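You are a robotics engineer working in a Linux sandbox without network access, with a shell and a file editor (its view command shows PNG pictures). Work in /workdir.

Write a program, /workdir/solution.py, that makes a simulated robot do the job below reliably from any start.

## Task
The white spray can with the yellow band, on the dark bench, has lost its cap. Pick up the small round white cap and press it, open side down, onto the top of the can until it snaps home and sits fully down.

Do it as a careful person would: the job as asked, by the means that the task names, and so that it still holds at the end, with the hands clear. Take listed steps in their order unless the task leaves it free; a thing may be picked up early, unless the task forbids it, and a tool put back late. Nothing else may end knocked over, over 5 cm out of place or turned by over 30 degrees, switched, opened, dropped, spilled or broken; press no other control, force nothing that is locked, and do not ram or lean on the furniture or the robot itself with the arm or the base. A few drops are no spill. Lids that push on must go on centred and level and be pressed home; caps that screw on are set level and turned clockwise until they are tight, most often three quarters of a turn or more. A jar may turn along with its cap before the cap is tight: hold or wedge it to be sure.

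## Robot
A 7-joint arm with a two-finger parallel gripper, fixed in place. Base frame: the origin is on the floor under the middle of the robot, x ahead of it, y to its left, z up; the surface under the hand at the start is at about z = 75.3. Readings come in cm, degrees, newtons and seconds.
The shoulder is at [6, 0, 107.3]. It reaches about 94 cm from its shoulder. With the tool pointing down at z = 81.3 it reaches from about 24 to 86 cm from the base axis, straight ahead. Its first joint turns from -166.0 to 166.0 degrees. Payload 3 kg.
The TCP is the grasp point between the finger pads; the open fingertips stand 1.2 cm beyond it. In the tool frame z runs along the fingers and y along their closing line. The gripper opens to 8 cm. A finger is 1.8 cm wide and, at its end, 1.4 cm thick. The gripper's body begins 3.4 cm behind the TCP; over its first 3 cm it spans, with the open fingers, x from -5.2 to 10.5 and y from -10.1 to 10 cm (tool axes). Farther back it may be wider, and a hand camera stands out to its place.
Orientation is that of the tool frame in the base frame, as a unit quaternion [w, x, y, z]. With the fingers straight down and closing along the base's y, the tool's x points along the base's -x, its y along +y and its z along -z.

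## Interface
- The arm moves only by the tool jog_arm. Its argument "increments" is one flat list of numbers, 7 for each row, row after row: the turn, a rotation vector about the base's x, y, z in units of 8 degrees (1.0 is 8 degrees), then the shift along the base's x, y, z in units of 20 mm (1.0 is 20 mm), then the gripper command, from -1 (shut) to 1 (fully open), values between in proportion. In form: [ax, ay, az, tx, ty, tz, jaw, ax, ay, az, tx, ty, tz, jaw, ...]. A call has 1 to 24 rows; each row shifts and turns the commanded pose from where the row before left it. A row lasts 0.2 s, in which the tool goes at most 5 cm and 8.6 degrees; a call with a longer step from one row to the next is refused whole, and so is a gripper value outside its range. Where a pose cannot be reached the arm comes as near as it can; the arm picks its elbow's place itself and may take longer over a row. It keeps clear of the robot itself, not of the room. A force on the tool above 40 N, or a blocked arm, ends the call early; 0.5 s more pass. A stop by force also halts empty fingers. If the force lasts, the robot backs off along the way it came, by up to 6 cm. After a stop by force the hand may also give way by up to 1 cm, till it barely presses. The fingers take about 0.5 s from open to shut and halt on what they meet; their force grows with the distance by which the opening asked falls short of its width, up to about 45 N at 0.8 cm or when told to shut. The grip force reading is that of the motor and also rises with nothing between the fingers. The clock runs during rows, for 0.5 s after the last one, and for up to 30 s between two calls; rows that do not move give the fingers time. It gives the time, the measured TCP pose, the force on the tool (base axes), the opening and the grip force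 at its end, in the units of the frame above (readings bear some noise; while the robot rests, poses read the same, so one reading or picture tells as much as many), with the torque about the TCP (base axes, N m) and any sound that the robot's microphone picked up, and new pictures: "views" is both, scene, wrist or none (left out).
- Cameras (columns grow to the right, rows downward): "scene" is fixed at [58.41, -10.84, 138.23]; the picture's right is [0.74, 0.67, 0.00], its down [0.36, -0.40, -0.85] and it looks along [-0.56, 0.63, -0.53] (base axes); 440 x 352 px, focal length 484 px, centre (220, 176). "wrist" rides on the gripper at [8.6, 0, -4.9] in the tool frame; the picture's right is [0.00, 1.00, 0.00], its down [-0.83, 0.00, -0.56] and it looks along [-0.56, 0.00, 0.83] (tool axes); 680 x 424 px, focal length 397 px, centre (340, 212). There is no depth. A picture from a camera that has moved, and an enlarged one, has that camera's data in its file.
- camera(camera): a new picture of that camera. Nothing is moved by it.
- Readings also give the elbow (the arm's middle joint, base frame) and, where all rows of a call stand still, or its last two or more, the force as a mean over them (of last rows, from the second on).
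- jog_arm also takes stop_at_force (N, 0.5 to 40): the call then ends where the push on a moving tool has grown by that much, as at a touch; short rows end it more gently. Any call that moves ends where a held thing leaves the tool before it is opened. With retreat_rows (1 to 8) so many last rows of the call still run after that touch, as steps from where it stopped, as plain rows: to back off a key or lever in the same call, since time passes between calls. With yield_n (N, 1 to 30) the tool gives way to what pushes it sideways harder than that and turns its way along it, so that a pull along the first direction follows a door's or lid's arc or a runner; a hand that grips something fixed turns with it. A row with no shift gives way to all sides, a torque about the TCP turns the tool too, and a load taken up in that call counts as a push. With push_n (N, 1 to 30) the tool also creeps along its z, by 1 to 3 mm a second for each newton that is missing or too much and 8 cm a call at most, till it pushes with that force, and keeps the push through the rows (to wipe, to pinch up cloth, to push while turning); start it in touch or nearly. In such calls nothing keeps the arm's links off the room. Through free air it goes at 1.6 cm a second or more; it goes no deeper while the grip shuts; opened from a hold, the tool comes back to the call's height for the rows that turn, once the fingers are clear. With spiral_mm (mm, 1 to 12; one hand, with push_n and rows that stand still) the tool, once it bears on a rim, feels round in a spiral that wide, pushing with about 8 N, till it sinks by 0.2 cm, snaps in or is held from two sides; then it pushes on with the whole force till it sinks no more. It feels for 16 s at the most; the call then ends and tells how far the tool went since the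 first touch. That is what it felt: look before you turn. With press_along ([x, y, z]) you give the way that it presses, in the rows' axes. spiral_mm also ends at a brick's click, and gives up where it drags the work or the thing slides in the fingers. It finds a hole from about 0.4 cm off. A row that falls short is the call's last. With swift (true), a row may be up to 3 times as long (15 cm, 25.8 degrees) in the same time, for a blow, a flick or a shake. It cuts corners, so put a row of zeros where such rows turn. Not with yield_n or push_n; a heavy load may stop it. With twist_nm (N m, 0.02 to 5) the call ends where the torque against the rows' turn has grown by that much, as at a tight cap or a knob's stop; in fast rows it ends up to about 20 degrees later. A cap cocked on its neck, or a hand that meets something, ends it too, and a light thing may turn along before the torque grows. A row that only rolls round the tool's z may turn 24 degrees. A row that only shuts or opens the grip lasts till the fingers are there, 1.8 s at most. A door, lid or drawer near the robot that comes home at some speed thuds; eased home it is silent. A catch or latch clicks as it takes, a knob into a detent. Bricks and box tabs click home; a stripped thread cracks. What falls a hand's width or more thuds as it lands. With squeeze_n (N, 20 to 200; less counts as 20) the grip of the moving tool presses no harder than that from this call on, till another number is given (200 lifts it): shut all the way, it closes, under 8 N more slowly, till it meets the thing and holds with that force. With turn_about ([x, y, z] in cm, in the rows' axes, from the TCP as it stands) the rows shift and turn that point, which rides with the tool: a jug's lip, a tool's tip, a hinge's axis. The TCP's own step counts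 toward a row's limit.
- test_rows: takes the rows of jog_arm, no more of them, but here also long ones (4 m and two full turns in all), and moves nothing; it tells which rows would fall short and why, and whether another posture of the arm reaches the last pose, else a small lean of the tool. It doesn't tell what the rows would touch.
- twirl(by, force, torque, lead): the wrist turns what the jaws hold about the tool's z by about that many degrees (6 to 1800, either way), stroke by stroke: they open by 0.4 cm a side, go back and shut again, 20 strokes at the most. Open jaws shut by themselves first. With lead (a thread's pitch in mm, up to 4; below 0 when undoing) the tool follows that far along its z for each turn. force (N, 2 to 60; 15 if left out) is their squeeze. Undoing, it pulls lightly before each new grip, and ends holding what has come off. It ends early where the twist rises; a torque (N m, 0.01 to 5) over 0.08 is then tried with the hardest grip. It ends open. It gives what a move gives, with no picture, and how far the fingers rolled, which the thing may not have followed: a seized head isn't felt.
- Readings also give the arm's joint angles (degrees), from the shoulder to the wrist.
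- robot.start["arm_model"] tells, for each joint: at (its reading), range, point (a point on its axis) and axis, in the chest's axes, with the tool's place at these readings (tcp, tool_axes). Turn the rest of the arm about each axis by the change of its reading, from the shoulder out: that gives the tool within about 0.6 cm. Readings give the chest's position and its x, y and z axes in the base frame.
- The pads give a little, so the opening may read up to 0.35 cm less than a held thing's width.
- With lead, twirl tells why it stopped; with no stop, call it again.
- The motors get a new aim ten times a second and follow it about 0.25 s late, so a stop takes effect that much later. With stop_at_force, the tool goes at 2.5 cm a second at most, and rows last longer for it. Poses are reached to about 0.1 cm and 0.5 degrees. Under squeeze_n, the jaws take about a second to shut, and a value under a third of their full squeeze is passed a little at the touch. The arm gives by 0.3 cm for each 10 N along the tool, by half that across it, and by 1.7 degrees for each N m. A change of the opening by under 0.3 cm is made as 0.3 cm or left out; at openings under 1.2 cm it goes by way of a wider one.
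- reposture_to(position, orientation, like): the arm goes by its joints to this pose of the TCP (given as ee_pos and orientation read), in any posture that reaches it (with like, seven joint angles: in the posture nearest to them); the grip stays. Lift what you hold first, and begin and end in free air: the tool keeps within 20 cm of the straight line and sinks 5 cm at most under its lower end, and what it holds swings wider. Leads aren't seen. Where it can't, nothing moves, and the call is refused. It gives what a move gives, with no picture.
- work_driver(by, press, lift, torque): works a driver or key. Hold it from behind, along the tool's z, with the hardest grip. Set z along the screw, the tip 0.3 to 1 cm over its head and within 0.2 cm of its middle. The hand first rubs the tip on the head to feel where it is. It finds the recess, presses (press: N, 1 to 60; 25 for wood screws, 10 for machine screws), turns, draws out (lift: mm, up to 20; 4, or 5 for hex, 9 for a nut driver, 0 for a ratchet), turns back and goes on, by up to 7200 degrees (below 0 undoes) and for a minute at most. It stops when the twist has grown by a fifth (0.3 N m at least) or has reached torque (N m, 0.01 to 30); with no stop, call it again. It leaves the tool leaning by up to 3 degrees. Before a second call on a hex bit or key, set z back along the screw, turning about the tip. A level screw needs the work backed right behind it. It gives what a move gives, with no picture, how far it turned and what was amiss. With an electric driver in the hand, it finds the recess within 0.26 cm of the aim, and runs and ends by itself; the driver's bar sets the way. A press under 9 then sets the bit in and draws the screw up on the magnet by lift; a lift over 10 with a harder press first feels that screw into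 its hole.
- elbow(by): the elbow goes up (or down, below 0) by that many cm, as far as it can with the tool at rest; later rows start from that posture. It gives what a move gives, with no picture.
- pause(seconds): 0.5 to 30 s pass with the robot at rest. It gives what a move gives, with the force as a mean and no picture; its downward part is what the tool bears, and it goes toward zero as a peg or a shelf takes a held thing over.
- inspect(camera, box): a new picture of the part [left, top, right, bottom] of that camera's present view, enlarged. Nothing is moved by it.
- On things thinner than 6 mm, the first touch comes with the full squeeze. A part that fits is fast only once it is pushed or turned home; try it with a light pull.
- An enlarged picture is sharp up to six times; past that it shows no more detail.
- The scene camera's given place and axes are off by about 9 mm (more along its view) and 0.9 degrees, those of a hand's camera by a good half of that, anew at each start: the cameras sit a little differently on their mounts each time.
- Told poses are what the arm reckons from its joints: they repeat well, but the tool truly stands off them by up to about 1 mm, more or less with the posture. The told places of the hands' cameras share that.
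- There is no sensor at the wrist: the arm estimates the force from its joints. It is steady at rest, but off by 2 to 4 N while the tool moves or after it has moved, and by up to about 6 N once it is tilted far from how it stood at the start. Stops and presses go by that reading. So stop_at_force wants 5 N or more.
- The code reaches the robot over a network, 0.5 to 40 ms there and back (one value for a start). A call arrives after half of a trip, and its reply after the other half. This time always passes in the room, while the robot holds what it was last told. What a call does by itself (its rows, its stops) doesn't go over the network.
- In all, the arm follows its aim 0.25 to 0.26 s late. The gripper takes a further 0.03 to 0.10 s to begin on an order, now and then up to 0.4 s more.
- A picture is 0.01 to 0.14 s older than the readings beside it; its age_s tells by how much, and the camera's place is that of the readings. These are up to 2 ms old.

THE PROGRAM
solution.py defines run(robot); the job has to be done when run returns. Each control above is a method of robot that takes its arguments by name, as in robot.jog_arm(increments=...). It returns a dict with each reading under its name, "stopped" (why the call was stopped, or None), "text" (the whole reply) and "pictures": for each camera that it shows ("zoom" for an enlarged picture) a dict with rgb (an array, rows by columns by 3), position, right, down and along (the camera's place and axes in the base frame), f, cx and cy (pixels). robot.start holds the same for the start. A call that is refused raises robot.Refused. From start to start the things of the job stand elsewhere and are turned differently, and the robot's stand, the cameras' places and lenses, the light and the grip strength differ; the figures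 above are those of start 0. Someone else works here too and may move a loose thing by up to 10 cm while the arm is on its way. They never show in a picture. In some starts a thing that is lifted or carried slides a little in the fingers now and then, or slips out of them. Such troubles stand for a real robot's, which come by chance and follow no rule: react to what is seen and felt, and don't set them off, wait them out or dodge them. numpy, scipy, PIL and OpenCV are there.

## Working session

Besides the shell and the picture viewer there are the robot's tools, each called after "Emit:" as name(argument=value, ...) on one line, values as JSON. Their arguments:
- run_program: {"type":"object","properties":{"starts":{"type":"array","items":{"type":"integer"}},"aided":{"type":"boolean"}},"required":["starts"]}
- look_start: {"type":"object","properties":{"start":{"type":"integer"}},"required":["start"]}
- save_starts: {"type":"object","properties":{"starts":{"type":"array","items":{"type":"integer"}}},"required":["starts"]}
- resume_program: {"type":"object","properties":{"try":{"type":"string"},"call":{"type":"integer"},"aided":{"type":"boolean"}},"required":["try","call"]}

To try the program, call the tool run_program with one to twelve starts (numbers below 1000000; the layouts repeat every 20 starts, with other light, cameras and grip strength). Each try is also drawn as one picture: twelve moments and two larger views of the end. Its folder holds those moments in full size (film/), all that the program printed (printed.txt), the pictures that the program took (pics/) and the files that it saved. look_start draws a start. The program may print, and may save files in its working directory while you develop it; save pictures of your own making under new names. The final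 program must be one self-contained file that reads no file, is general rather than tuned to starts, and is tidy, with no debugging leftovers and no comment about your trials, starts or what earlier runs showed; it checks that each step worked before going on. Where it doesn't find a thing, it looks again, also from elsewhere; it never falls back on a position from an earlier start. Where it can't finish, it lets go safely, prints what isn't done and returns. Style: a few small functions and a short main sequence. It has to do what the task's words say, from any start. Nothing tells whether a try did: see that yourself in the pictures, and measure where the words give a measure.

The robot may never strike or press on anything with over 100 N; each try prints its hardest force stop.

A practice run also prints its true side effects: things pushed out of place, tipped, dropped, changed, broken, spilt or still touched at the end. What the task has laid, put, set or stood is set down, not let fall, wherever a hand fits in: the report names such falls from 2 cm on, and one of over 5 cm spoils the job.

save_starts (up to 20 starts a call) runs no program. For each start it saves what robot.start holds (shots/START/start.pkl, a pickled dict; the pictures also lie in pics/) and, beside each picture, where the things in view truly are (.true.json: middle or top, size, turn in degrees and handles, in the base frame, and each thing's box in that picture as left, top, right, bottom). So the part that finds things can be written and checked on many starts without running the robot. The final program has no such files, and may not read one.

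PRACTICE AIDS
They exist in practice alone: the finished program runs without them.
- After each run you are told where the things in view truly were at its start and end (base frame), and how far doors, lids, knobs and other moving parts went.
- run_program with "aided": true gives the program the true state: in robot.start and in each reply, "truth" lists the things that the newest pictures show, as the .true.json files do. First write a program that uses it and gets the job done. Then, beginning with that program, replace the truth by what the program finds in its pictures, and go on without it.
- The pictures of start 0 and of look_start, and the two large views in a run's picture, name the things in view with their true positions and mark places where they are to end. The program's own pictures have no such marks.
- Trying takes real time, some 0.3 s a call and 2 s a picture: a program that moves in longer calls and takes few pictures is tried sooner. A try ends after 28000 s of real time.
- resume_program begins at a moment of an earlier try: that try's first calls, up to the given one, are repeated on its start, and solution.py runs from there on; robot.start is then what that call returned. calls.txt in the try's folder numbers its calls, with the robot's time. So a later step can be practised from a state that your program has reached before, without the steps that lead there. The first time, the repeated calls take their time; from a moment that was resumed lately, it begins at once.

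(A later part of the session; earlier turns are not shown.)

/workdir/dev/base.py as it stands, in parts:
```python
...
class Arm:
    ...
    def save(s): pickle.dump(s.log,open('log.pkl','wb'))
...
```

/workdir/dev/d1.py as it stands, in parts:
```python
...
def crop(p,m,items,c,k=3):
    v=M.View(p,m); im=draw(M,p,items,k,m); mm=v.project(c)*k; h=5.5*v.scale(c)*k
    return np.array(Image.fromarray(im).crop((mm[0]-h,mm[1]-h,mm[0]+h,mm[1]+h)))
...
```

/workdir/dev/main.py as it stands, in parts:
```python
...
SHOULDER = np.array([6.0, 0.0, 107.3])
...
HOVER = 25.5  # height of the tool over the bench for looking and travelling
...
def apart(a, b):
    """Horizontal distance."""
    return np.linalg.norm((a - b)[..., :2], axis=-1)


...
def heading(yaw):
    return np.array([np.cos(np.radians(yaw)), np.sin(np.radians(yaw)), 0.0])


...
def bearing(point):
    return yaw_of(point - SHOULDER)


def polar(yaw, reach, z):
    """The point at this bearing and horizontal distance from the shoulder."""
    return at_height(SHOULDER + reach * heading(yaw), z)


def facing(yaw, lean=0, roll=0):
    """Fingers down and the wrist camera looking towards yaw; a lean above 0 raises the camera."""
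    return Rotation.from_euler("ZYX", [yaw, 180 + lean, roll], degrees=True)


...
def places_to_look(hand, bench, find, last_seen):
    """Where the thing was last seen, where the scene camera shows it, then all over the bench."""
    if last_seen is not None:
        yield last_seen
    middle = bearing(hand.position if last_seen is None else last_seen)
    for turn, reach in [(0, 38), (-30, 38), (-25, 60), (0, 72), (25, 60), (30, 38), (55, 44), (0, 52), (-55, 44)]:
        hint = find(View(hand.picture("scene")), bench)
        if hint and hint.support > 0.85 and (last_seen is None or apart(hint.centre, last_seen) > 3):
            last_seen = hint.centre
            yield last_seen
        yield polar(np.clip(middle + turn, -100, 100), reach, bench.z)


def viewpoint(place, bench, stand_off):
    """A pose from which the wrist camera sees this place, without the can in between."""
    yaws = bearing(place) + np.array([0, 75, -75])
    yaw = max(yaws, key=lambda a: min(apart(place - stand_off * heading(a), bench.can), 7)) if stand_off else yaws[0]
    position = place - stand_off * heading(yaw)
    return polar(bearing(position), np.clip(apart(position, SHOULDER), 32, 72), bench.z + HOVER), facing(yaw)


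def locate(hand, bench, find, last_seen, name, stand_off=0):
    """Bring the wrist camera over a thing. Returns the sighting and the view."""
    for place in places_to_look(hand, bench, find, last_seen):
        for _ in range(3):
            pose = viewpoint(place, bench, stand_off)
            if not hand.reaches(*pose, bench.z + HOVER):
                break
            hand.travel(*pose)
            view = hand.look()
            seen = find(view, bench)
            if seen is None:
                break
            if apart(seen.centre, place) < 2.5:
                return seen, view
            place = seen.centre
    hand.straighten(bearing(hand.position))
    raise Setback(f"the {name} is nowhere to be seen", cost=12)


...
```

View /tmp/m.png

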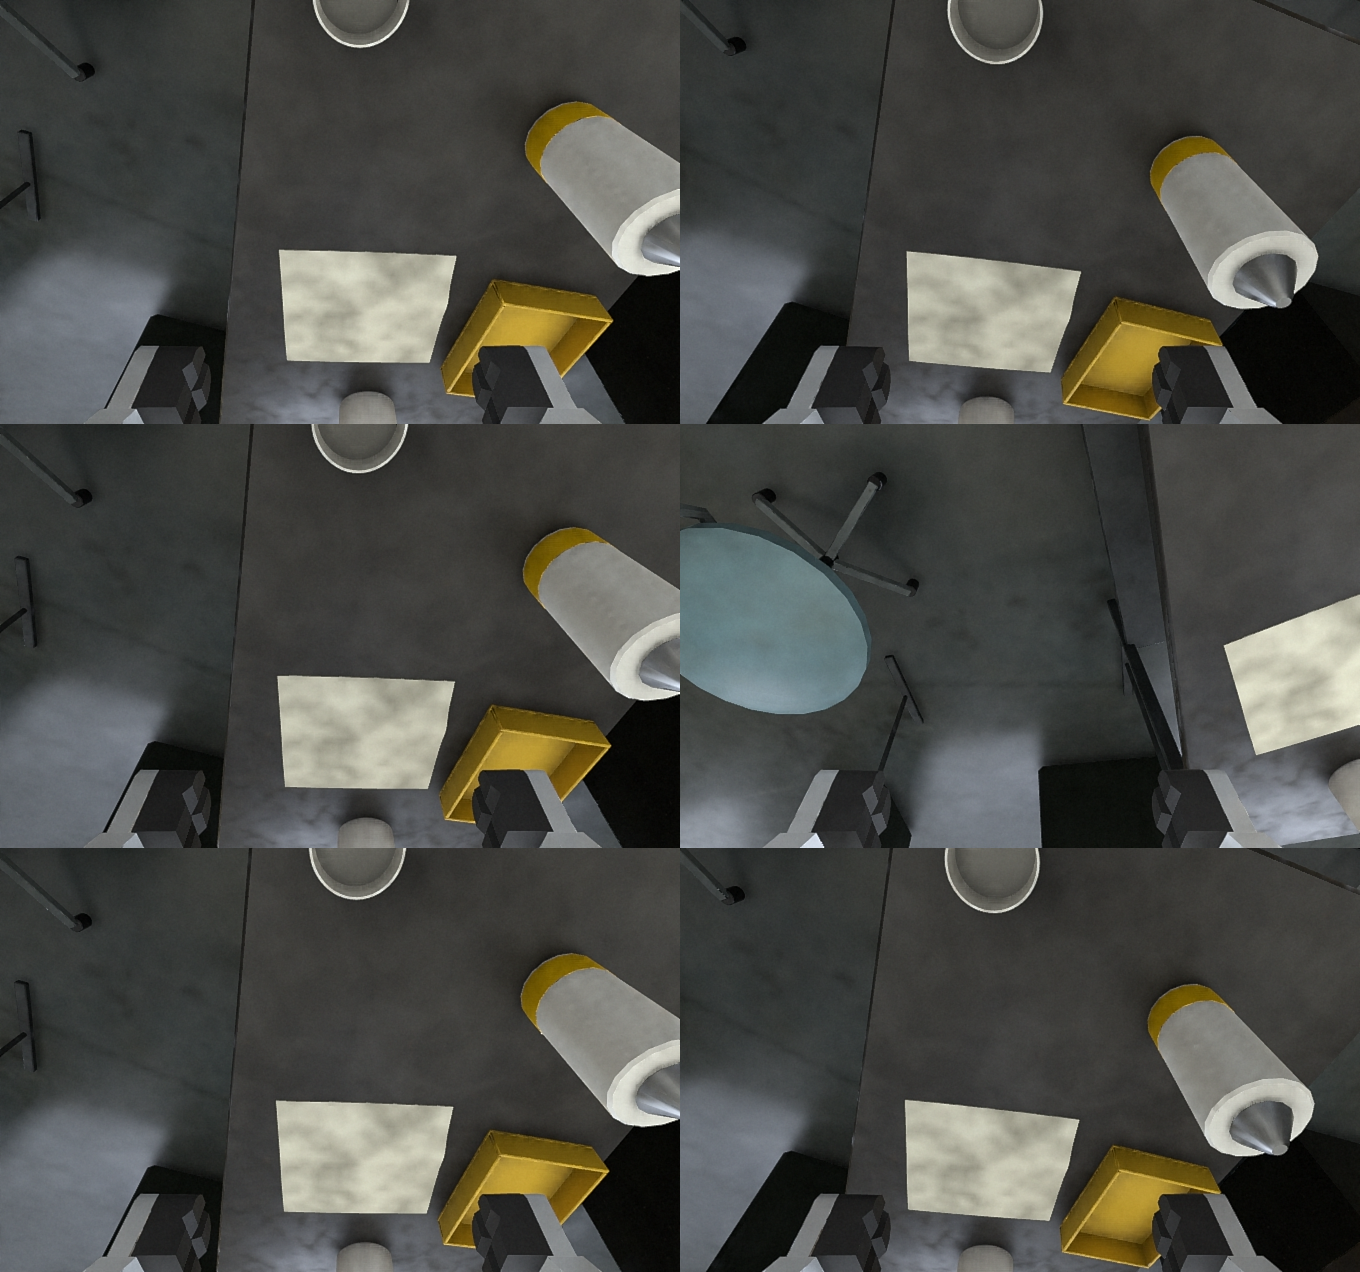

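View /workdir/runs/041_start3002/film.png

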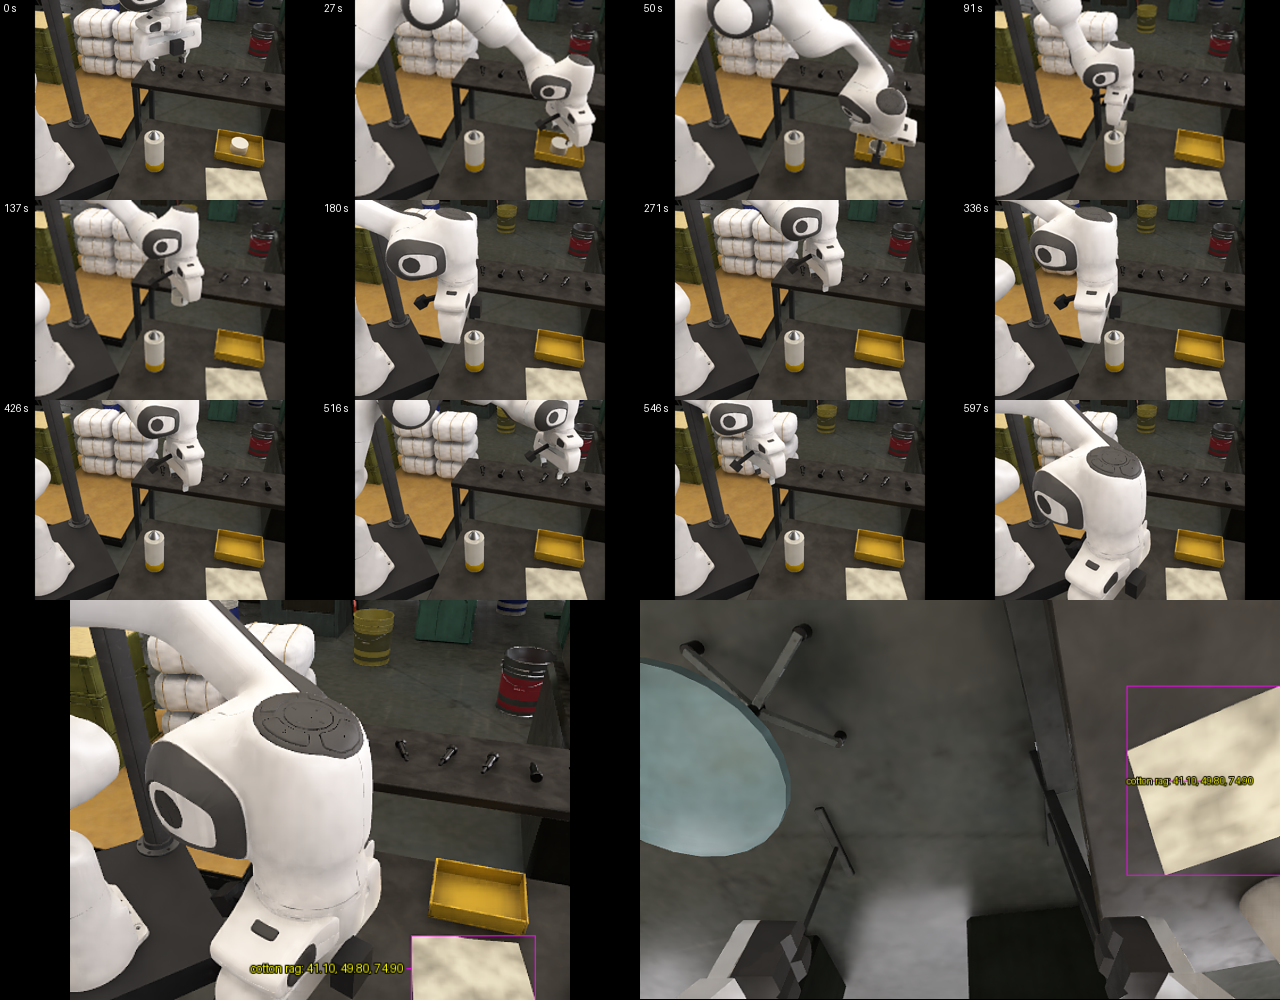

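```bash
cd /workdir; cat runs/041_start3002/printed.txt; sed -n 14,75p runs/041_start3002/calls.txt | tr '\n' ';'; ls runs/041_start3002/pics | grep png | head -30 | tr '\n' ' '; echo; cat dev/wrap.py; cat dev/hooks.py; cat dev/drop.py; cat dev/tight.py
```

```text
Setback: the cap slipped out of the fingers.
Setback: the cap slipped out of the fingers.
Setback: the cap is nowhere to be seen.
Setback: the cap is nowhere to be seen.
Setback: the cap is nowhere to be seen.
Not done: the cap has not snapped home on the can.
14 13.4 s test_rows;15 14.3 s jog_arm;16 16.6 s jog_arm;17 16.6 s camera;18 19.1 s jog_arm;19 20.0 s test_rows;20 21.1 s jog_arm;21 26.6 s jog_arm;22 26.6 s camera;23 31.4 s jog_arm;24 32.7 s jog_arm;25 34.4 s jog_arm;26 34.4 s camera;27 35.6 s jog_arm;28 37.1 s jog_arm;29 37.1 s test_rows;30 38.0 s jog_arm;31 39.0 s jog_arm;32 39.0 s camera;33 41.5 s jog_arm;34 42.2 s test_rows;35 44.5 s jog_arm;36 50.0 s jog_arm;37 50.0 s camera;38 50.3 s test_rows;39 51.9 s jog_arm;40 52.6 s jog_arm;41 57.5 s jog_arm;42 57.6 s camera;43 62.5 s jog_arm;44 63.8 s jog_arm;45 66.5 s test_rows;46 66.5 s test_rows;47 67.5 s jog_arm;48 70.8 s jog_arm;49 73.3 s jog_arm;50 74.9 s jog_arm;51 76.2 s jog_arm;52 78.4 s jog_arm;53 78.4 s test_rows;54 80.5 s jog_arm;55 80.5 s camera;56 84.2 s jog_arm;57 84.3 s test_rows;58 84.3 s test_rows;59 84.4 s test_rows;60 86.1 s jog_arm;61 91.3 s jog_arm;62 91.3 s camera;63 96.1 s jog_arm;64 97.4 s jog_arm;65 99.3 s test_rows;66 99.3 s test_rows;67 100.3 s jog_arm;68 103.1 s jog_arm;69 106.0 s jog_arm;70 108.4 s jog_arm;71 111.2 s jog_arm;72 112.5 s jog_arm;73 114.7 s jog_arm;74 114.7 s test_rows;75 118.6 s jog_arm;000_scene.png 000_wrist.png 001_scene.png 004_wrist.png 005_wrist.png 008_wrist.png 010_wrist.png 012_wrist.png 013_scene.png 014_scene.png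 018_wrist.png 025_wrist.png 030_wrist.png 037_wrist.png 044_wrist.png 050_wrist.png 066_wrist.png 075_wrist.png 093_wrist.png 099_wrist.png 104_wrist.png 110_wrist.png 111_scene.png 114_wrist.png 115_scene.png 119_wrist.png 120_scene.png 123_wrist.png 124_scene.png 127_wrist.png 


# ---- practice logging (never part of the final file)
import pickle as _pk
_run = run
def _note(*a):
    with open('trace.txt','a') as f: _print(*a,file=f)
_print = print
def print(*a): _note('>>',*a); _print(*a)
class _Log:
    def __init__(s, r): s._r=r; s.start=r.start; s.Refused=r.Refused; s.log=[('start',{},r.start)]
    def __getattr__(s, name):
        f=getattr(s._r,name)
        def g(**kw):
            r=f(**kw); s.log.append((name,kw,r))
            k={a:b for a,b in kw.items() if a!='increments'}
            tr=[(t['name'][-3:],*t['centre'],t['tilt']) for t in r.get('truth',[]) if t['name'].startswith(('spray','count'))]
            ex={a:b for a,b in r.items() if a not in('text','time','ee_pos','orientation','contact_force','ft_torque','width','gripper_force','joint angles','elbow','chest position','chest axes','truth','pictures','mean force') and not a.startswith('joints allow') and b is not None}
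            if name in('camera','inspect'): _note(f"#{len(s.log)-1} {kw['camera']} {tr}".replace("'",""))
            elif name=='test_rows': _note(f"#{len(s.log)-1} test {r['text'][:200]}")
            else: _note(f"#{len(s.log)-1} {name[:3]} {list(k.values())} t={r.get('time')} p={r.get('ee_pos')} F={r.get('contact_force')} w={r.get('width')} { {a:str(b)[:70] for a,b in ex.items() if not a.startswith('stopped in')} or ''}".replace("'",""))
            return r
        return g
def run(robot):
    np.set_printoptions(precision=2,suppress=True)
    L=_Log(robot)
    try: _run(L)
    finally: _pk.dump(L.log,open('log.pkl','wb'))

def _trace(name, fmt=None):
    f=globals()[name]
    def g(*a,**k):
        r=f(*a,**k); _note('  =',name,fmt(r,*a) if fmt else r); return r
    globals()[name]=g
_s=lambda s,*a: None if s is None else f'{s.centre} {s.axis} {s.support:.2f}'
_trace('find_can',_s); _trace('find_cap',_s); _trace('press')
_trace('calibrate',lambda r,h,b: f'{h.mount[:3]} {np.degrees(h.mount[3:])} {b.can} z={b.z:.2f}')
_trace('see_held_cap',lambda r,h,v: f'{r} {_s(h.load)}')
_trace('is_seated',lambda r,v,b: f'{r} {b.can+SEAT}'); _trace('first_good',_s)
_trace('choose_pose',lambda r,h,b,o,p: f'{p} {r[0]} yaw {yaw_of(r[1].apply([0,1,0]))-90:.0f} lean {np.degrees(np.arcsin(r[1].apply([1,0,0])[2])):.0f} room {b.clearance(*r):.2f} mug {b.mug}')
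_trace('find_tray_rim',lambda r,*a: None if r is None else f'{r.mean(0)} {np.round(cv2.minAreaRect(np.float32(r))[1],1)}')

# ---- practice: let the cap fall once, to exercise the recovery
_line_up=line_up; _state={'n':0}
def line_up(hand,bench):
    if _state['n']==0 and hand.holds_upright:
        _state['n']=1
        rng=np.random.default_rng(int(abs(hand.robot.start['ee_pos'][0])*100)+SEED)
        p=at_height(bench.cap,bench.z+rng.uniform(10,14))+np.r_[rng.uniform(-2,2,2),0]
        hand.move(at_height(hand.aim[0],p[2]))
        for k in range(30):
            r=facing(bearing(p)+rng.uniform(-50,90),rng.choice([-40,-30,30,45]),0)
            if bench.is_clear([hand.aim,(p,r),(at_height(p,100),r)]) and hand.reaches(p,r,100): break
        else: r=hand.aim[1]
        hand.move(p,r)
        hand.grip(OPENING)
        raise Setback('practice drop',0)
    return _line_up(hand,bench)
SEED=0

# ---- practice: first put the cap right beside the can
_T={'stage':0}
_line_up,_side,_end,_rl,_rp,_sd=line_up,side_grasps,end_grasps,resting_lean,resting_places,set_down
def _lean(r): return np.degrees(np.arcsin(r.apply([1,0,0])[2]))
def line_up(hand,bench):
    _T.setdefault('rng',np.random.default_rng(int(abs(hand.robot.start['ee_pos'][0])*100)))
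    _T.setdefault('kind',['end','flat','side'][int(bench.can[1]/2)%3])
    return False if _T['stage']<3 else _line_up(hand,bench)
def side_grasps(cap,bench):
    o=list(_side(cap,bench))
    if _T['stage']==1: return [x for x in o if abs(_lean(x[1][0][1])-(60 if _T['kind']=='flat' else -30))<1]
    if _T['stage']==2 and abs(cap.axis[2])>.25: _T['stage']=4
    if _T['stage']==2: return []
    return o
def resting_lean(a): return 60 if _T['stage']==1 else _rl(a)
def resting_places(load,bench):
    if _T['stage']==2 or (_T['stage']==1 and _T['kind']!='end'):
        _T['stage']=2
        mid=yaw_of(bench.cap-bench.can); o=[]
        for a in range(-80,81,10):
            for lean in (60,-30) if _T['kind']=='end' else (60,):
                d=_T['rng'].uniform(6.3,7.2); ax=facing(0,lean).apply(load.axis)
                h=abs(ax[2])*CAP.height/2+np.hypot(*ax[:2])*CAP.radius
                r=facing(mid+a+(0 if lean>0 else 180),lean)
                o.append((_T['rng'].uniform(0,100),[(at_height(bench.can+d*heading(mid+a),bench.z+h)-r.apply(load.centre),r)]))
        return o
    return _rp(load,bench)
def set_down(hand,bench):
    _sd(hand,bench); _T['stage']+=1
    if _T['stage']==3: print('practice: placed',_T['kind'],round(apart(bench.cap,bench.can),1))
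```

```bash
cd /workdir; sed -n 75,95p runs/041_start3002/calls.txt | tr '\n' ';'; python3 -c "
from PIL import Image
d='runs/041_start3002/pics/'
names=['030_wrist','037_wrist','066_wrist','093_wrist','099_wrist','104_wrist','110_wrist','114_wrist']
im=Image.new('RGB',(453*3,283*3))
for i,n in enumerate(names): im.paste(Image.open(d+n+'.png').resize((453,283)),(453*(i%3),283*(i//3)))
im.save('/tmp/m.png')"
```

```text
75 118.6 s jog_arm;76 118.6 s camera;77 121.2 s jog_arm;78 122.1 s test_rows;79 123.2 s jog_arm;80 128.8 s jog_arm;81 128.8 s camera;82 133.6 s jog_arm;83 135.1 s jog_arm;84 136.8 s jog_arm;85 136.9 s camera;86 138.4 s jog_arm;87 139.9 s jog_arm;88 139.9 s test_rows;89 140.9 s jog_arm;90 142.2 s jog_arm;91 142.2 s camera;92 148.6 s camera;93 154.6 s test_rows;94 155.9 s jog_arm;95 155.9 s camera;
```

View /tmp/m.png

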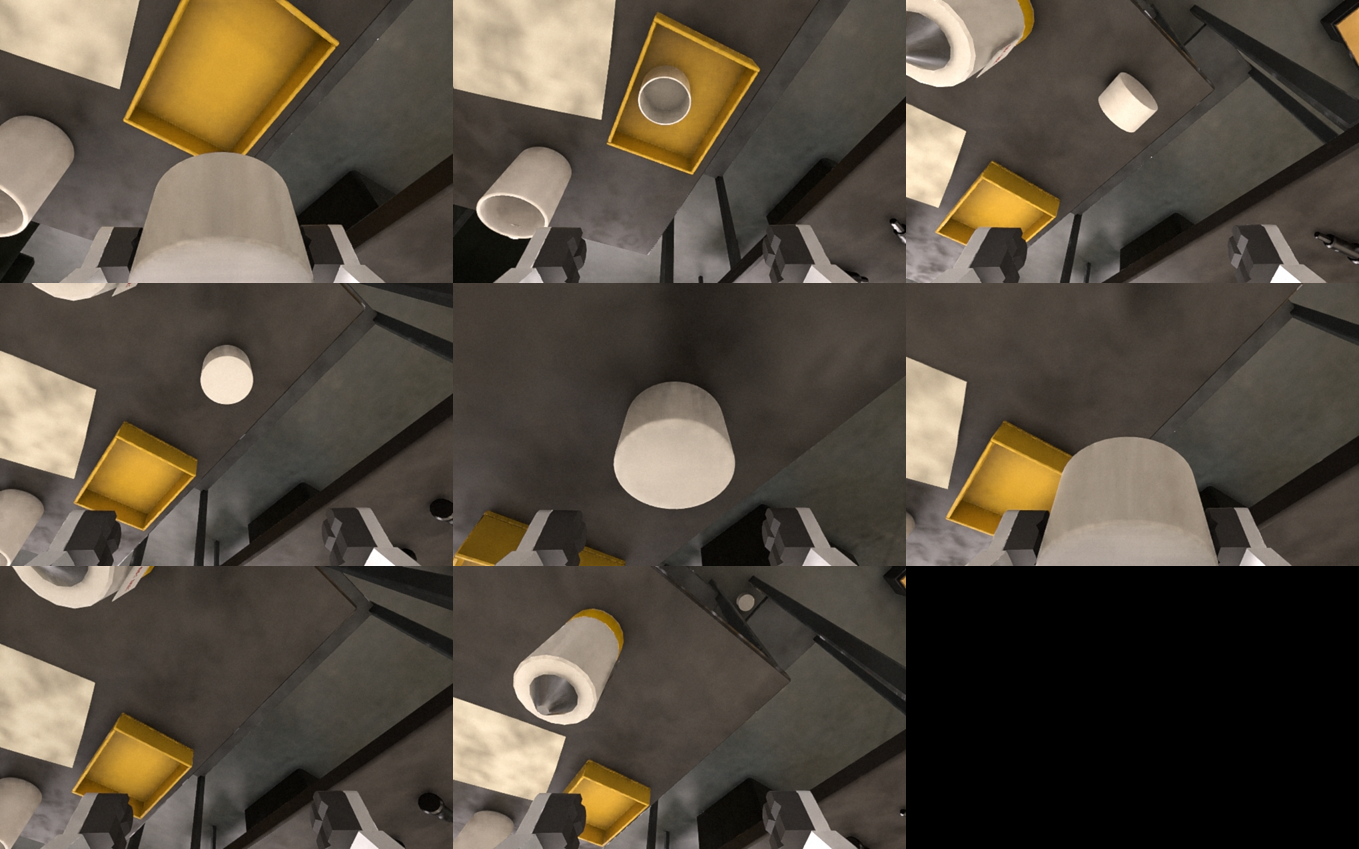

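```bash
cd /workdir; cp dev/main.py dev/main_v2.py; python3 - <<'E'
s=open('dev/main.py').read()
old=s[s.index('def viewpoint('):s.index('def locate(')]
new='''def viewpoint(place, bench, stand_off):
    """A pose from which the wrist camera sees this place: past the can, and leaning if it is close to the robot."""
    yaws = bearing(place) + np.array([0, 75, -75])
    yaw = max(yaws, key=lambda a: min(apart(place - stand_off * heading(a), bench.can), 7)) if stand_off else yaws[0]
    position = place - stand_off * heading(yaw)
    reach = apart(position, SHOULDER)
    lean = np.degrees(np.arctan2(max(32 - reach, 0), HOVER))
    return polar(bearing(position), np.clip(reach, 32, 72), bench.z + HOVER), facing(yaw, lean)


'''
s=s.replace(old,new)
s=s.replace("[(0, 38), (-30, 38), (-25, 60), (0, 72), (25, 60), (30, 38), (55, 44), (0, 52), (-55, 44)]","[(0, 33), (-30, 33), (-25, 56), (0, 72), (25, 56), (30, 33), (55, 44), (0, 48), (-55, 44)]")
open('dev/main.py','w').write(s)
E
cat dev/main.py dev/wrap.py dev/hooks.py > solution.py; cat dev/story.py | head -30
```

```text
import sys,glob,re
for d in sorted(glob.glob(f'/workdir/runs/{sys.argv[1]}_*'),key=lambda d:int(d.split('start')[1])):
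    if len(sys.argv)>2 and d.split('start')[1] not in sys.argv[2:]: continue
    print('==',d.split('/')[-1]); on=False; truth=''; n=0
    for l in open(d+'/trace.txt'):
        l=re.sub(r' +',' ',l.strip())
        if l.startswith('>>'): on=True
        m=re.match(r'(#\d+) wrist',l)
        if m: t=re.search(r'\(cap, ([^)]*)',l); truth=m[1]+' T:'+(t[1] if t else '-')
        if on and n<int(__import__('os').environ.get('N',12)) and (l.startswith(('>>','= find_cap','= first_good','= choose')) or ('stopped' in l and 'jog [6]' not in l and 'left the' not in l) or 'see_held_cap False' in l):
            if 'practice' in l: continue
            n+=1; print('  ',re.sub(r' mug .*','',l)[:130].replace('= choose_pose ','').replace('= find_cap ',''),truth if '_cap ' in l or 'first_g' in l else '')
```

Emit:
resume_program(try="041_start3006", call=141)

```text
start 3006: the program ran to its end; ended at 373 s after 89 calls; force stops 0; side effects: none; picture: runs/042_start3006/film.png
truly, at the start (base frame, cm): spray can middle [38.7, 25.7, 82.8], turned 152.0 degrees; cotton rag middle [62.7, 14.8, 75.2], its own corners [[55.5, 4.4, 75.2], [73.0, 7.6, 75.2], [69.7, 25.0, 75.2], [52.5, 21.9, 75.2]], 100% lying open; spray can cap middle [62.7, 32.8, 77.3], turned 0.0 degrees; mug middle [82.7, 19.8, 79.8], turned 0.0 degrees
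truly, at the end (base frame, cm): spray can middle [38.7, 25.8, 82.8], turned 152.0 degrees; spray can cap middle [38.7, 25.8, 90.2], turned -68.0 degrees; counting tray middle [62.7, 32.8, 76.8], turned 0.0 degrees; cotton rag middle [62.7, 14.8, 75.2], its own corners [[55.5, 4.4, 75.2], [73.0, 7.6, 75.2], [69.7, 25.0, 75.2], [52.5, 21.9, 75.2]], 100% lying open
Done: the cap has snapped home and sits fully down on the can.
```

View /workdir/runs/042_start3006/film.png

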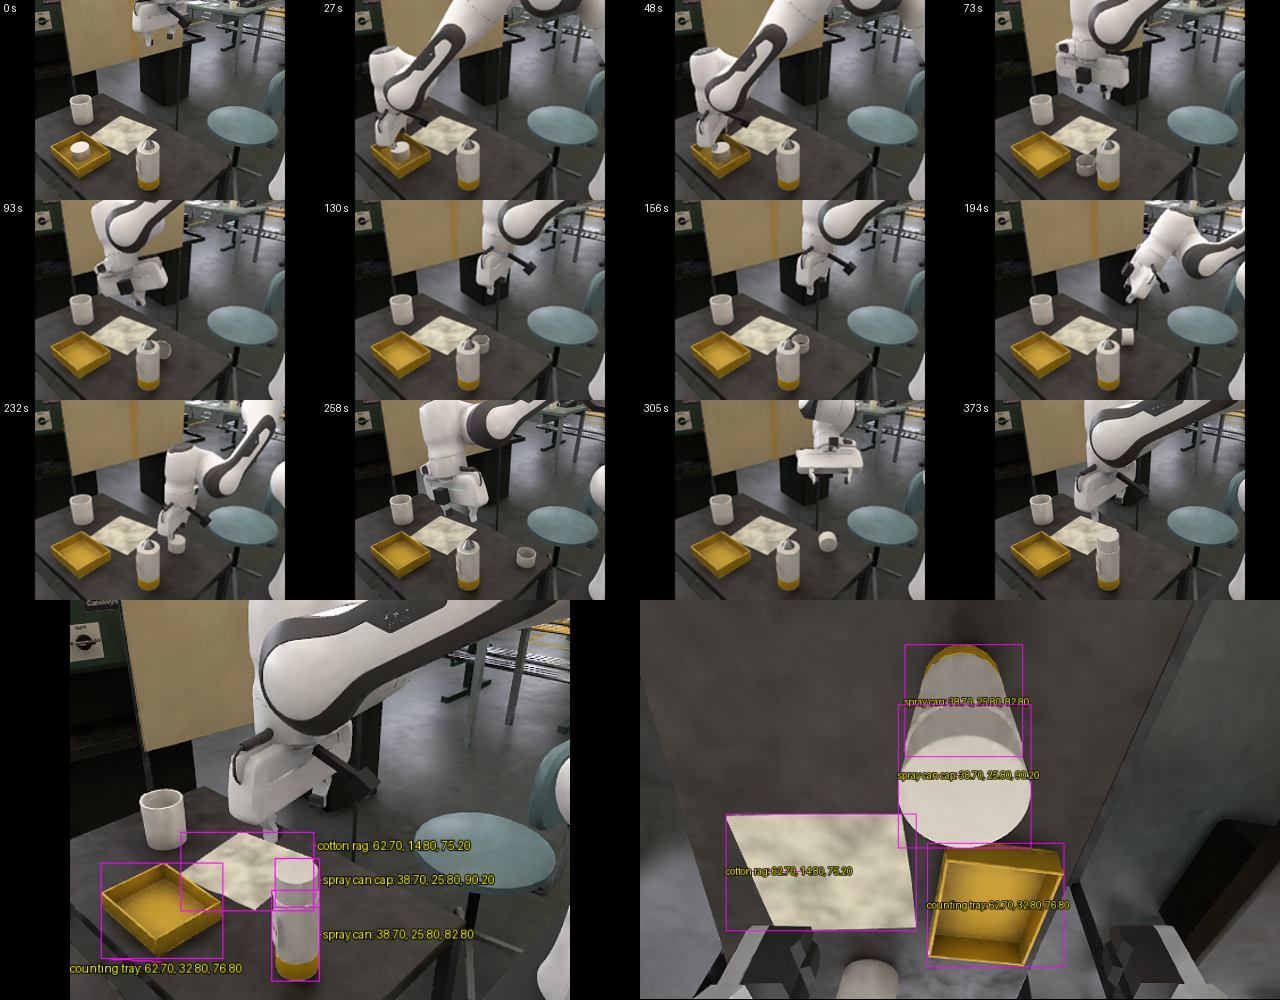

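```bash
cd /workdir; grep -E "find_cap|choose|>>|stopped" runs/042_start3006/trace.txt | cut -c1-170
```

```text
  = find_cap [30.57  7.96 77.45] [ 0.01 -0.06  1.  ] 0.99
  = find_cap [31.7   6.98 76.31] [-0.02  0.04 -1.  ] 0.96
  = choose_pose grasp the cap [31.7   6.98 77.11] yaw -240 lean -30 room 7.43 mug None
  = choose_pose grasp the cap [31.89  6.84 77.77] yaw -240 lean -30 room 7.62 mug None
  = choose_pose set the cap down [40.76  5.23 77.95] yaw -45 lean 60 room 10.00 mug None
#41 jog [6] t=301.2 p=[40.78, 5.31, 78.03] F=[1.4, 3.1, 0.8] w=5.94 {stopped: stopped in row 11: the force on the tool changed by as much as was ask}
  = find_cap [40.1   5.68 78.33] [-0.71  0.71  0.  ] 0.99
  = choose_pose grasp the cap [40.1   5.68 78.73] yaw -45 lean -20 room 3.71 mug None
  = choose_pose set the cap down [40.78  5.86 77.41] yaw 9 lean 60 room 6.05 mug None
#60 jog [6] t=335.6 p=[40.98, 5.87, 77.5] F=[2.3, 4.7, 0.3] w=5.79 {stopped: stopped in row 12: the force on the tool changed by as much as was ask}
  = find_cap [40.64  5.54 76.96] [0.01 0.   1.  ] 1.00
  = choose_pose grasp the cap [40.64  5.54 77.76] yaw 9 lean -0 room 6.26 mug None
>> Done: the cap has snapped home and sits fully down on the can.
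```

```bash
cd /workdir; cp dev/main.py solution.py; awk 'length>120' solution.py | wc -l; python3 -m pyflakes solution.py 2>&1 | head; wc -l solution.py
```

```text
0
python3.13: No module named pyflakes
837 solution.py
```

Emit:
run_program(starts=[3010,3011,3012,3013,3014,3015,3016,3017,3018,3019])

```text
start 3010: the program ran to its end; ended at 49 s after 41 calls; force stops 0; side effects: none; picture: runs/043_start3010/film.png
truly, at the start (base frame, cm): spray can middle [38.6, 15.2, 81.8], turned 48.0 degrees; piercing punch middle [36.1, 58.3, 86.0], turned 157.0 degrees; piercing punch middle [45.0, 58.2, 86.0], turned 0.0 degrees; spray can cap middle [63.8, 29.4, 76.4], turned 1.0 degrees; piercing punch middle [54.2, 58.6, 86.0], turned -40.0 degrees; piercing punch middle [27.4, 57.5, 86.0], turned -4.0 degrees; counting tray middle [63.8, 29.4, 75.8], turned 1.0 degrees; piercing punch middle [62.9, 58.0, 86.0], turned -39.0 degrees
truly, at the end (base frame, cm): spray can middle [38.6, 15.1, 81.8], turned 48.0 degrees; spray can cap middle [38.6, 15.1, 89.3], turned 1.0 degrees; cotton rag middle [64.1, 11.4, 74.2], its own corners [[57.1, 0.9, 74.2], [74.6, 4.4, 74.2], [71.0, 21.8, 74.2], [53.8, 18.3, 74.2]], 100% lying open; counting tray middle [63.8, 29.4, 75.8], turned 1.0 degrees; piercing punch middle [36.1, 58.3, 86.0], turned 157.0 degrees
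Done: the cap has snapped home and sits fully down on the can.

start 3011: the program ran to its end; ended at 68 s after 44 calls; force stops 0; side effects: none; picture: runs/043_start3011/film.png
truly, at the start (base frame, cm): spray can middle [29.9, 27.6, 81.8], turned -18.0 degrees; piercing punch middle [-13.0, 64.5, 86.0], turned -156.0 degrees; piercing punch middle [-18.3, 57.6, 86.0], turned 43.0 degrees; piercing punch middle [-6.9, 71.0, 86.0], turned 48.0 degrees
truly, at the end (base frame, cm): spray can middle [30.0, 27.6, 81.8], turned -18.0 degrees; spray can cap middle [30.0, 27.6, 89.2], turned 48.0 degrees; cotton rag middle [40.4, 53.1, 74.1], its own corners [[43.4, 40.9, 74.1], [52.7, 56.0, 74.1], [37.5, 65.2, 74.1], [28.4, 50.3, 74.1]], 100% lying open; counting tray middle [27.0, 65.2, 75.8], turned 48.0 degrees
Done: the cap has snapped home and sits fully down on the can.

start 3012: the program ran to its end; ended at 49 s after 40 calls; force stops 0; side effects: none; picture: runs/043_start3012/film.png
truly, at the start (base frame, cm): spray can middle [13.3, 40.1, 82.7], turned 111.0 degrees; cotton rag middle [42.7, 56.7, 75.1], its own corners [[45.3, 44.4, 75.1], [55.0, 59.3, 75.1], [40.0, 68.9, 75.1], [30.5, 54.2, 75.1]], 100% lying open; spray can cap middle [29.5, 69.0, 77.3], turned 47.0 degrees; counting tray middle [29.5, 69.0, 76.7], turned 47.0 degrees
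truly, at the end (base frame, cm): spray can middle [13.3, 40.1, 82.7], turned 110.0 degrees; spray can cap middle [13.3, 40.1, 90.1], turned 47.0 degrees; piercing punch middle [-10.5, 69.3, 86.9], turned -157.0 degrees; counting tray middle [29.5, 69.0, 76.7], turned 47.0 degrees; cotton rag middle [42.7, 56.7, 75.1], its own corners [[45.3, 44.4, 75.1], [55.0, 59.3, 75.1], [40.0, 68.9, 75.1], [30.5, 54.2, 75.1]], 100% lying open
Done: the cap has snapped home and sits fully down on the can.

start 3013: the program ran to its end; ended at 180 s after 101 calls; force stops 0; side effects: none; picture: runs/043_start3013/film.png
truly, at the start (base frame, cm): spray can middle [32.2, 35.9, 83.0], turned 16.0 degrees; cotton rag middle [47.0, 52.1, 75.3], its own corners [[49.0, 39.7, 75.3], [59.5, 54.0, 75.3], [45.0, 64.4, 75.3], [34.8, 50.2, 75.3]], 100% lying open
truly, at the end (base frame, cm): spray can middle [32.2, 35.9, 83.0], turned 16.0 degrees; spray can cap middle [32.2, 35.9, 90.4], turned 40.0 degrees; cotton rag middle [47.0, 52.1, 75.3], its own corners [[49.0, 39.7, 75.3], [59.5, 54.0, 75.3], [45.0, 64.4, 75.3], [34.8, 50.2, 75.3]], 100% lying open; counting tray middle [34.6, 65.1, 77.0], turned 44.0 degrees
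Setback: the cap slipped out of the fingers.
Setback: the cap slipped out of the fingers.
Setback: the cap slipped out of the fingers.
Done: the cap has snapped home and sits fully down on the can.

start 3014: the program ran to its end; ended at 49 s after 40 calls; force stops 0; side effects: none; picture: runs/043_start3014/film.png
truly, at the start (base frame, cm): spray can middle [34.0, 35.1, 82.3], turned 176.0 degrees
truly, at the end (base frame, cm): spray can middle [34.0, 35.1, 82.3], turned 176.0 degrees; spray can cap middle [34.0, 35.1, 89.8], turned 41.0 degrees; cotton rag middle [41.4, 54.0, 74.7], its own corners [[42.7, 41.5, 74.7], [54.0, 55.2, 74.7], [40.1, 66.4, 74.7], [29.1, 52.9, 74.7]], 100% lying open; counting tray middle [29.8, 67.8, 76.4], turned 40.0 degrees; mug middle [53.4, 70.9, 79.4], turned 40.0 degrees
Done: the cap has snapped home and sits fully down on the can.

start 3015: the program ran to its end; ended at 89 s after 54 calls; force stops 0; side effects: none; picture: runs/043_start3015/film.png
truly, at the start (base frame, cm): spray can middle [12.3, 54.5, 82.4], turned -112.0 degrees; piercing punch middle [-20.7, 58.9, 86.6], turned 42.0 degrees; piercing punch middle [-15.2, 65.7, 86.6], turned -157.0 degrees; piercing punch middle [-9.0, 72.0, 86.6], turned 46.0 degrees; piercing punch middle [-2.8, 78.8, 86.6], turned 6.0 degrees
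truly, at the end (base frame, cm): spray can middle [12.3, 54.5, 82.4], turned -112.0 degrees; spray can cap middle [12.3, 54.5, 89.8], turned 47.0 degrees; counting tray middle [24.8, 65.4, 76.4], turned 47.0 degrees; piercing punch middle [-9.0, 72.0, 86.6], turned 46.0 degrees; piercing punch middle [-15.2, 65.7, 86.6], turned -157.0 degrees; piercing punch middle [-2.8, 78.8, 86.6], turned 6.0 degrees; piercing punch middle [3.6, 84.7, 86.6], turned 7.0 degrees; cotton rag middle [37.9, 53.0, 74.7], its own corners [[40.6, 40.7, 74.7], [50.2, 55.6, 74.7], [35.2, 65.2, 74.7], [25.8, 50.5, 74.7]], 100% lying open; piercing punch middle [-20.7, 58.9, 86.6], turned 42.0 degrees; mug middle [48.0, 71.1, 79.4], turned 47.0 degrees
Done: the cap has snapped home and sits fully down on the can.

start 3016: the program ran to its end; ended at 72 s after 54 calls; force stops 0; side effects: none; picture: runs/043_start3016/film.png
truly, at the start (base frame, cm): spray can middle [20.0, 32.6, 82.7], turned 110.0 degrees; cotton rag middle [38.0, 60.1, 75.0], its own corners [[41.0, 47.9, 75.0], [50.3, 63.0, 75.0], [35.0, 72.2, 75.0], [26.0, 57.2, 75.0]], 100% lying open
truly, at the end (base frame, cm): spray can middle [20.0, 32.6, 82.7], turned 110.0 degrees; spray can cap middle [20.0, 32.6, 90.1], turned 48.0 degrees; cotton rag middle [38.0, 60.1, 75.0], its own corners [[41.0, 47.9, 75.0], [50.3, 63.0, 75.0], [35.0, 72.2, 75.0], [26.0, 57.2, 75.0]], 100% lying open
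Setback: the cap slipped out of the fingers.
Done: the cap has snapped home and sits fully down on the can.

start 3017: the program ran to its end; ended at 49 s after 41 calls; force stops 0; side effects: none; picture: runs/043_start3017/film.png
truly, at the start (base frame, cm): spray can middle [25.6, 45.0, 83.7], turned -68.0 degrees; cotton rag middle [41.7, 55.3, 76.0], its own corners [[44.0, 42.9, 76.0], [54.1, 57.5, 76.0], [39.4, 67.5, 76.0], [29.5, 53.1, 76.0]], 100% lying open; spray can cap middle [29.0, 68.0, 78.2], turned 45.0 degrees; counting tray middle [29.0, 68.0, 77.7], turned 45.0 degrees; mug middle [52.3, 73.0, 80.7], turned 45.0 degrees
truly, at the end (base frame, cm): spray can middle [25.6, 45.0, 83.7], turned -68.0 degrees; spray can cap middle [25.6, 45.0, 91.1], turned 45.0 degrees; cotton rag middle [41.7, 55.3, 76.0], its own corners [[44.0, 42.9, 76.0], [54.1, 57.5, 76.0], [39.4, 67.5, 76.0], [29.5, 53.1, 76.0]], 100% lying open; counting tray middle [29.0, 68.0, 77.7], turned 45.0 degrees; mug middle [52.3, 73.0, 80.7], turned 45.0 degrees
Done: the cap has snapped home and sits fully down on the can.

start 3018: the program ran to its end; ended at 79 s after 51 calls; force stops 0; side effects: none; picture: runs/043_start3018/film.png
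truly, at the start (base frame, cm): spray can middle [23.1, 30.4, 82.4], turned 65.0 degrees; spray can cap middle [24.5, 68.5, 76.9], turned 44.0 degrees; cotton rag middle [37.0, 55.6, 74.7], its own corners [[39.1, 43.2, 74.7], [49.4, 57.6, 74.7], [34.9, 67.8, 74.7], [24.8, 53.6, 74.7]], 100% lying open; counting tray middle [24.5, 68.5, 76.4], turned 44.0 degrees
truly, at the end (base frame, cm): spray can middle [23.1, 30.4, 82.4], turned 65.0 degrees; spray can cap middle [23.1, 30.4, 89.8], turned 44.0 degrees; cotton rag middle [37.0, 55.6, 74.7], its own corners [[39.1, 43.2, 74.7], [49.4, 57.6, 74.7], [34.9, 67.8, 74.7], [24.8, 53.6, 74.7]], 100% lying open
Done: the cap has snapped home and sits fully down on the can.

start 3019: the program ran to its end; ended at 51 s after 49 calls; force stops 0; side effects: none; picture: runs/043_start3019/film.png
truly, at the start (base frame, cm): spray can middle [18.9, 60.8, 83.5], turned -68.0 degrees; piercing punch middle [-9.5, 73.7, 87.7], turned -163.0 degrees
truly, at the end (base frame, cm): spray can middle [18.9, 60.8, 83.5], turned -68.0 degrees; spray can cap middle [18.9, 60.8, 90.9], turned 41.0 degrees; counting tray middle [30.2, 69.1, 77.5], turned 41.0 degrees; piercing punch middle [-2.7, 79.3, 87.7], turned 40.0 degrees; piercing punch middle [4.2, 85.4, 87.7], turned 0.0 degrees; piercing punch middle [-9.5, 73.7, 87.7], turned -163.0 degrees; piercing punch middle [11.3, 90.6, 87.7], turned 0.0 degrees; cotton rag middle [41.9, 55.5, 75.8], its own corners [[43.3, 42.9, 75.8], [54.5, 56.7, 75.8], [40.6, 67.8, 75.8], [29.6, 54.2, 75.8]], 100% lying open; piercing punch middle [18.2, 96.7, 87.7], turned -158.0 degrees; piercing punch middle [-15.7, 67.5, 87.7], turned 36.0 degrees; mug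 middle [53.9, 72.3, 80.5], turned 41.0 degrees
Done: the cap has snapped home and sits fully down on the can.
```

```bash
cd /workdir; cmp solution.py dev/main.py && cmp solution.py runs/043_start3019/solution.py && echo same; grep -nE "open\(|pickle|truth|imwrite|\.save" solution.py; python3 -c "
from PIL import Image
im=Image.new('RGB',(375*4,300*3))
for i in range(10):
    f=Image.open(f'runs/043_start{3010+i}/film.png'); w,h=f.size
    im.paste(f.crop((70,h-400,570,h)).resize((375,300)),(375*(i%4),300*(i//4)))
im.save('/tmp/m.png')"
```

```text
same
```

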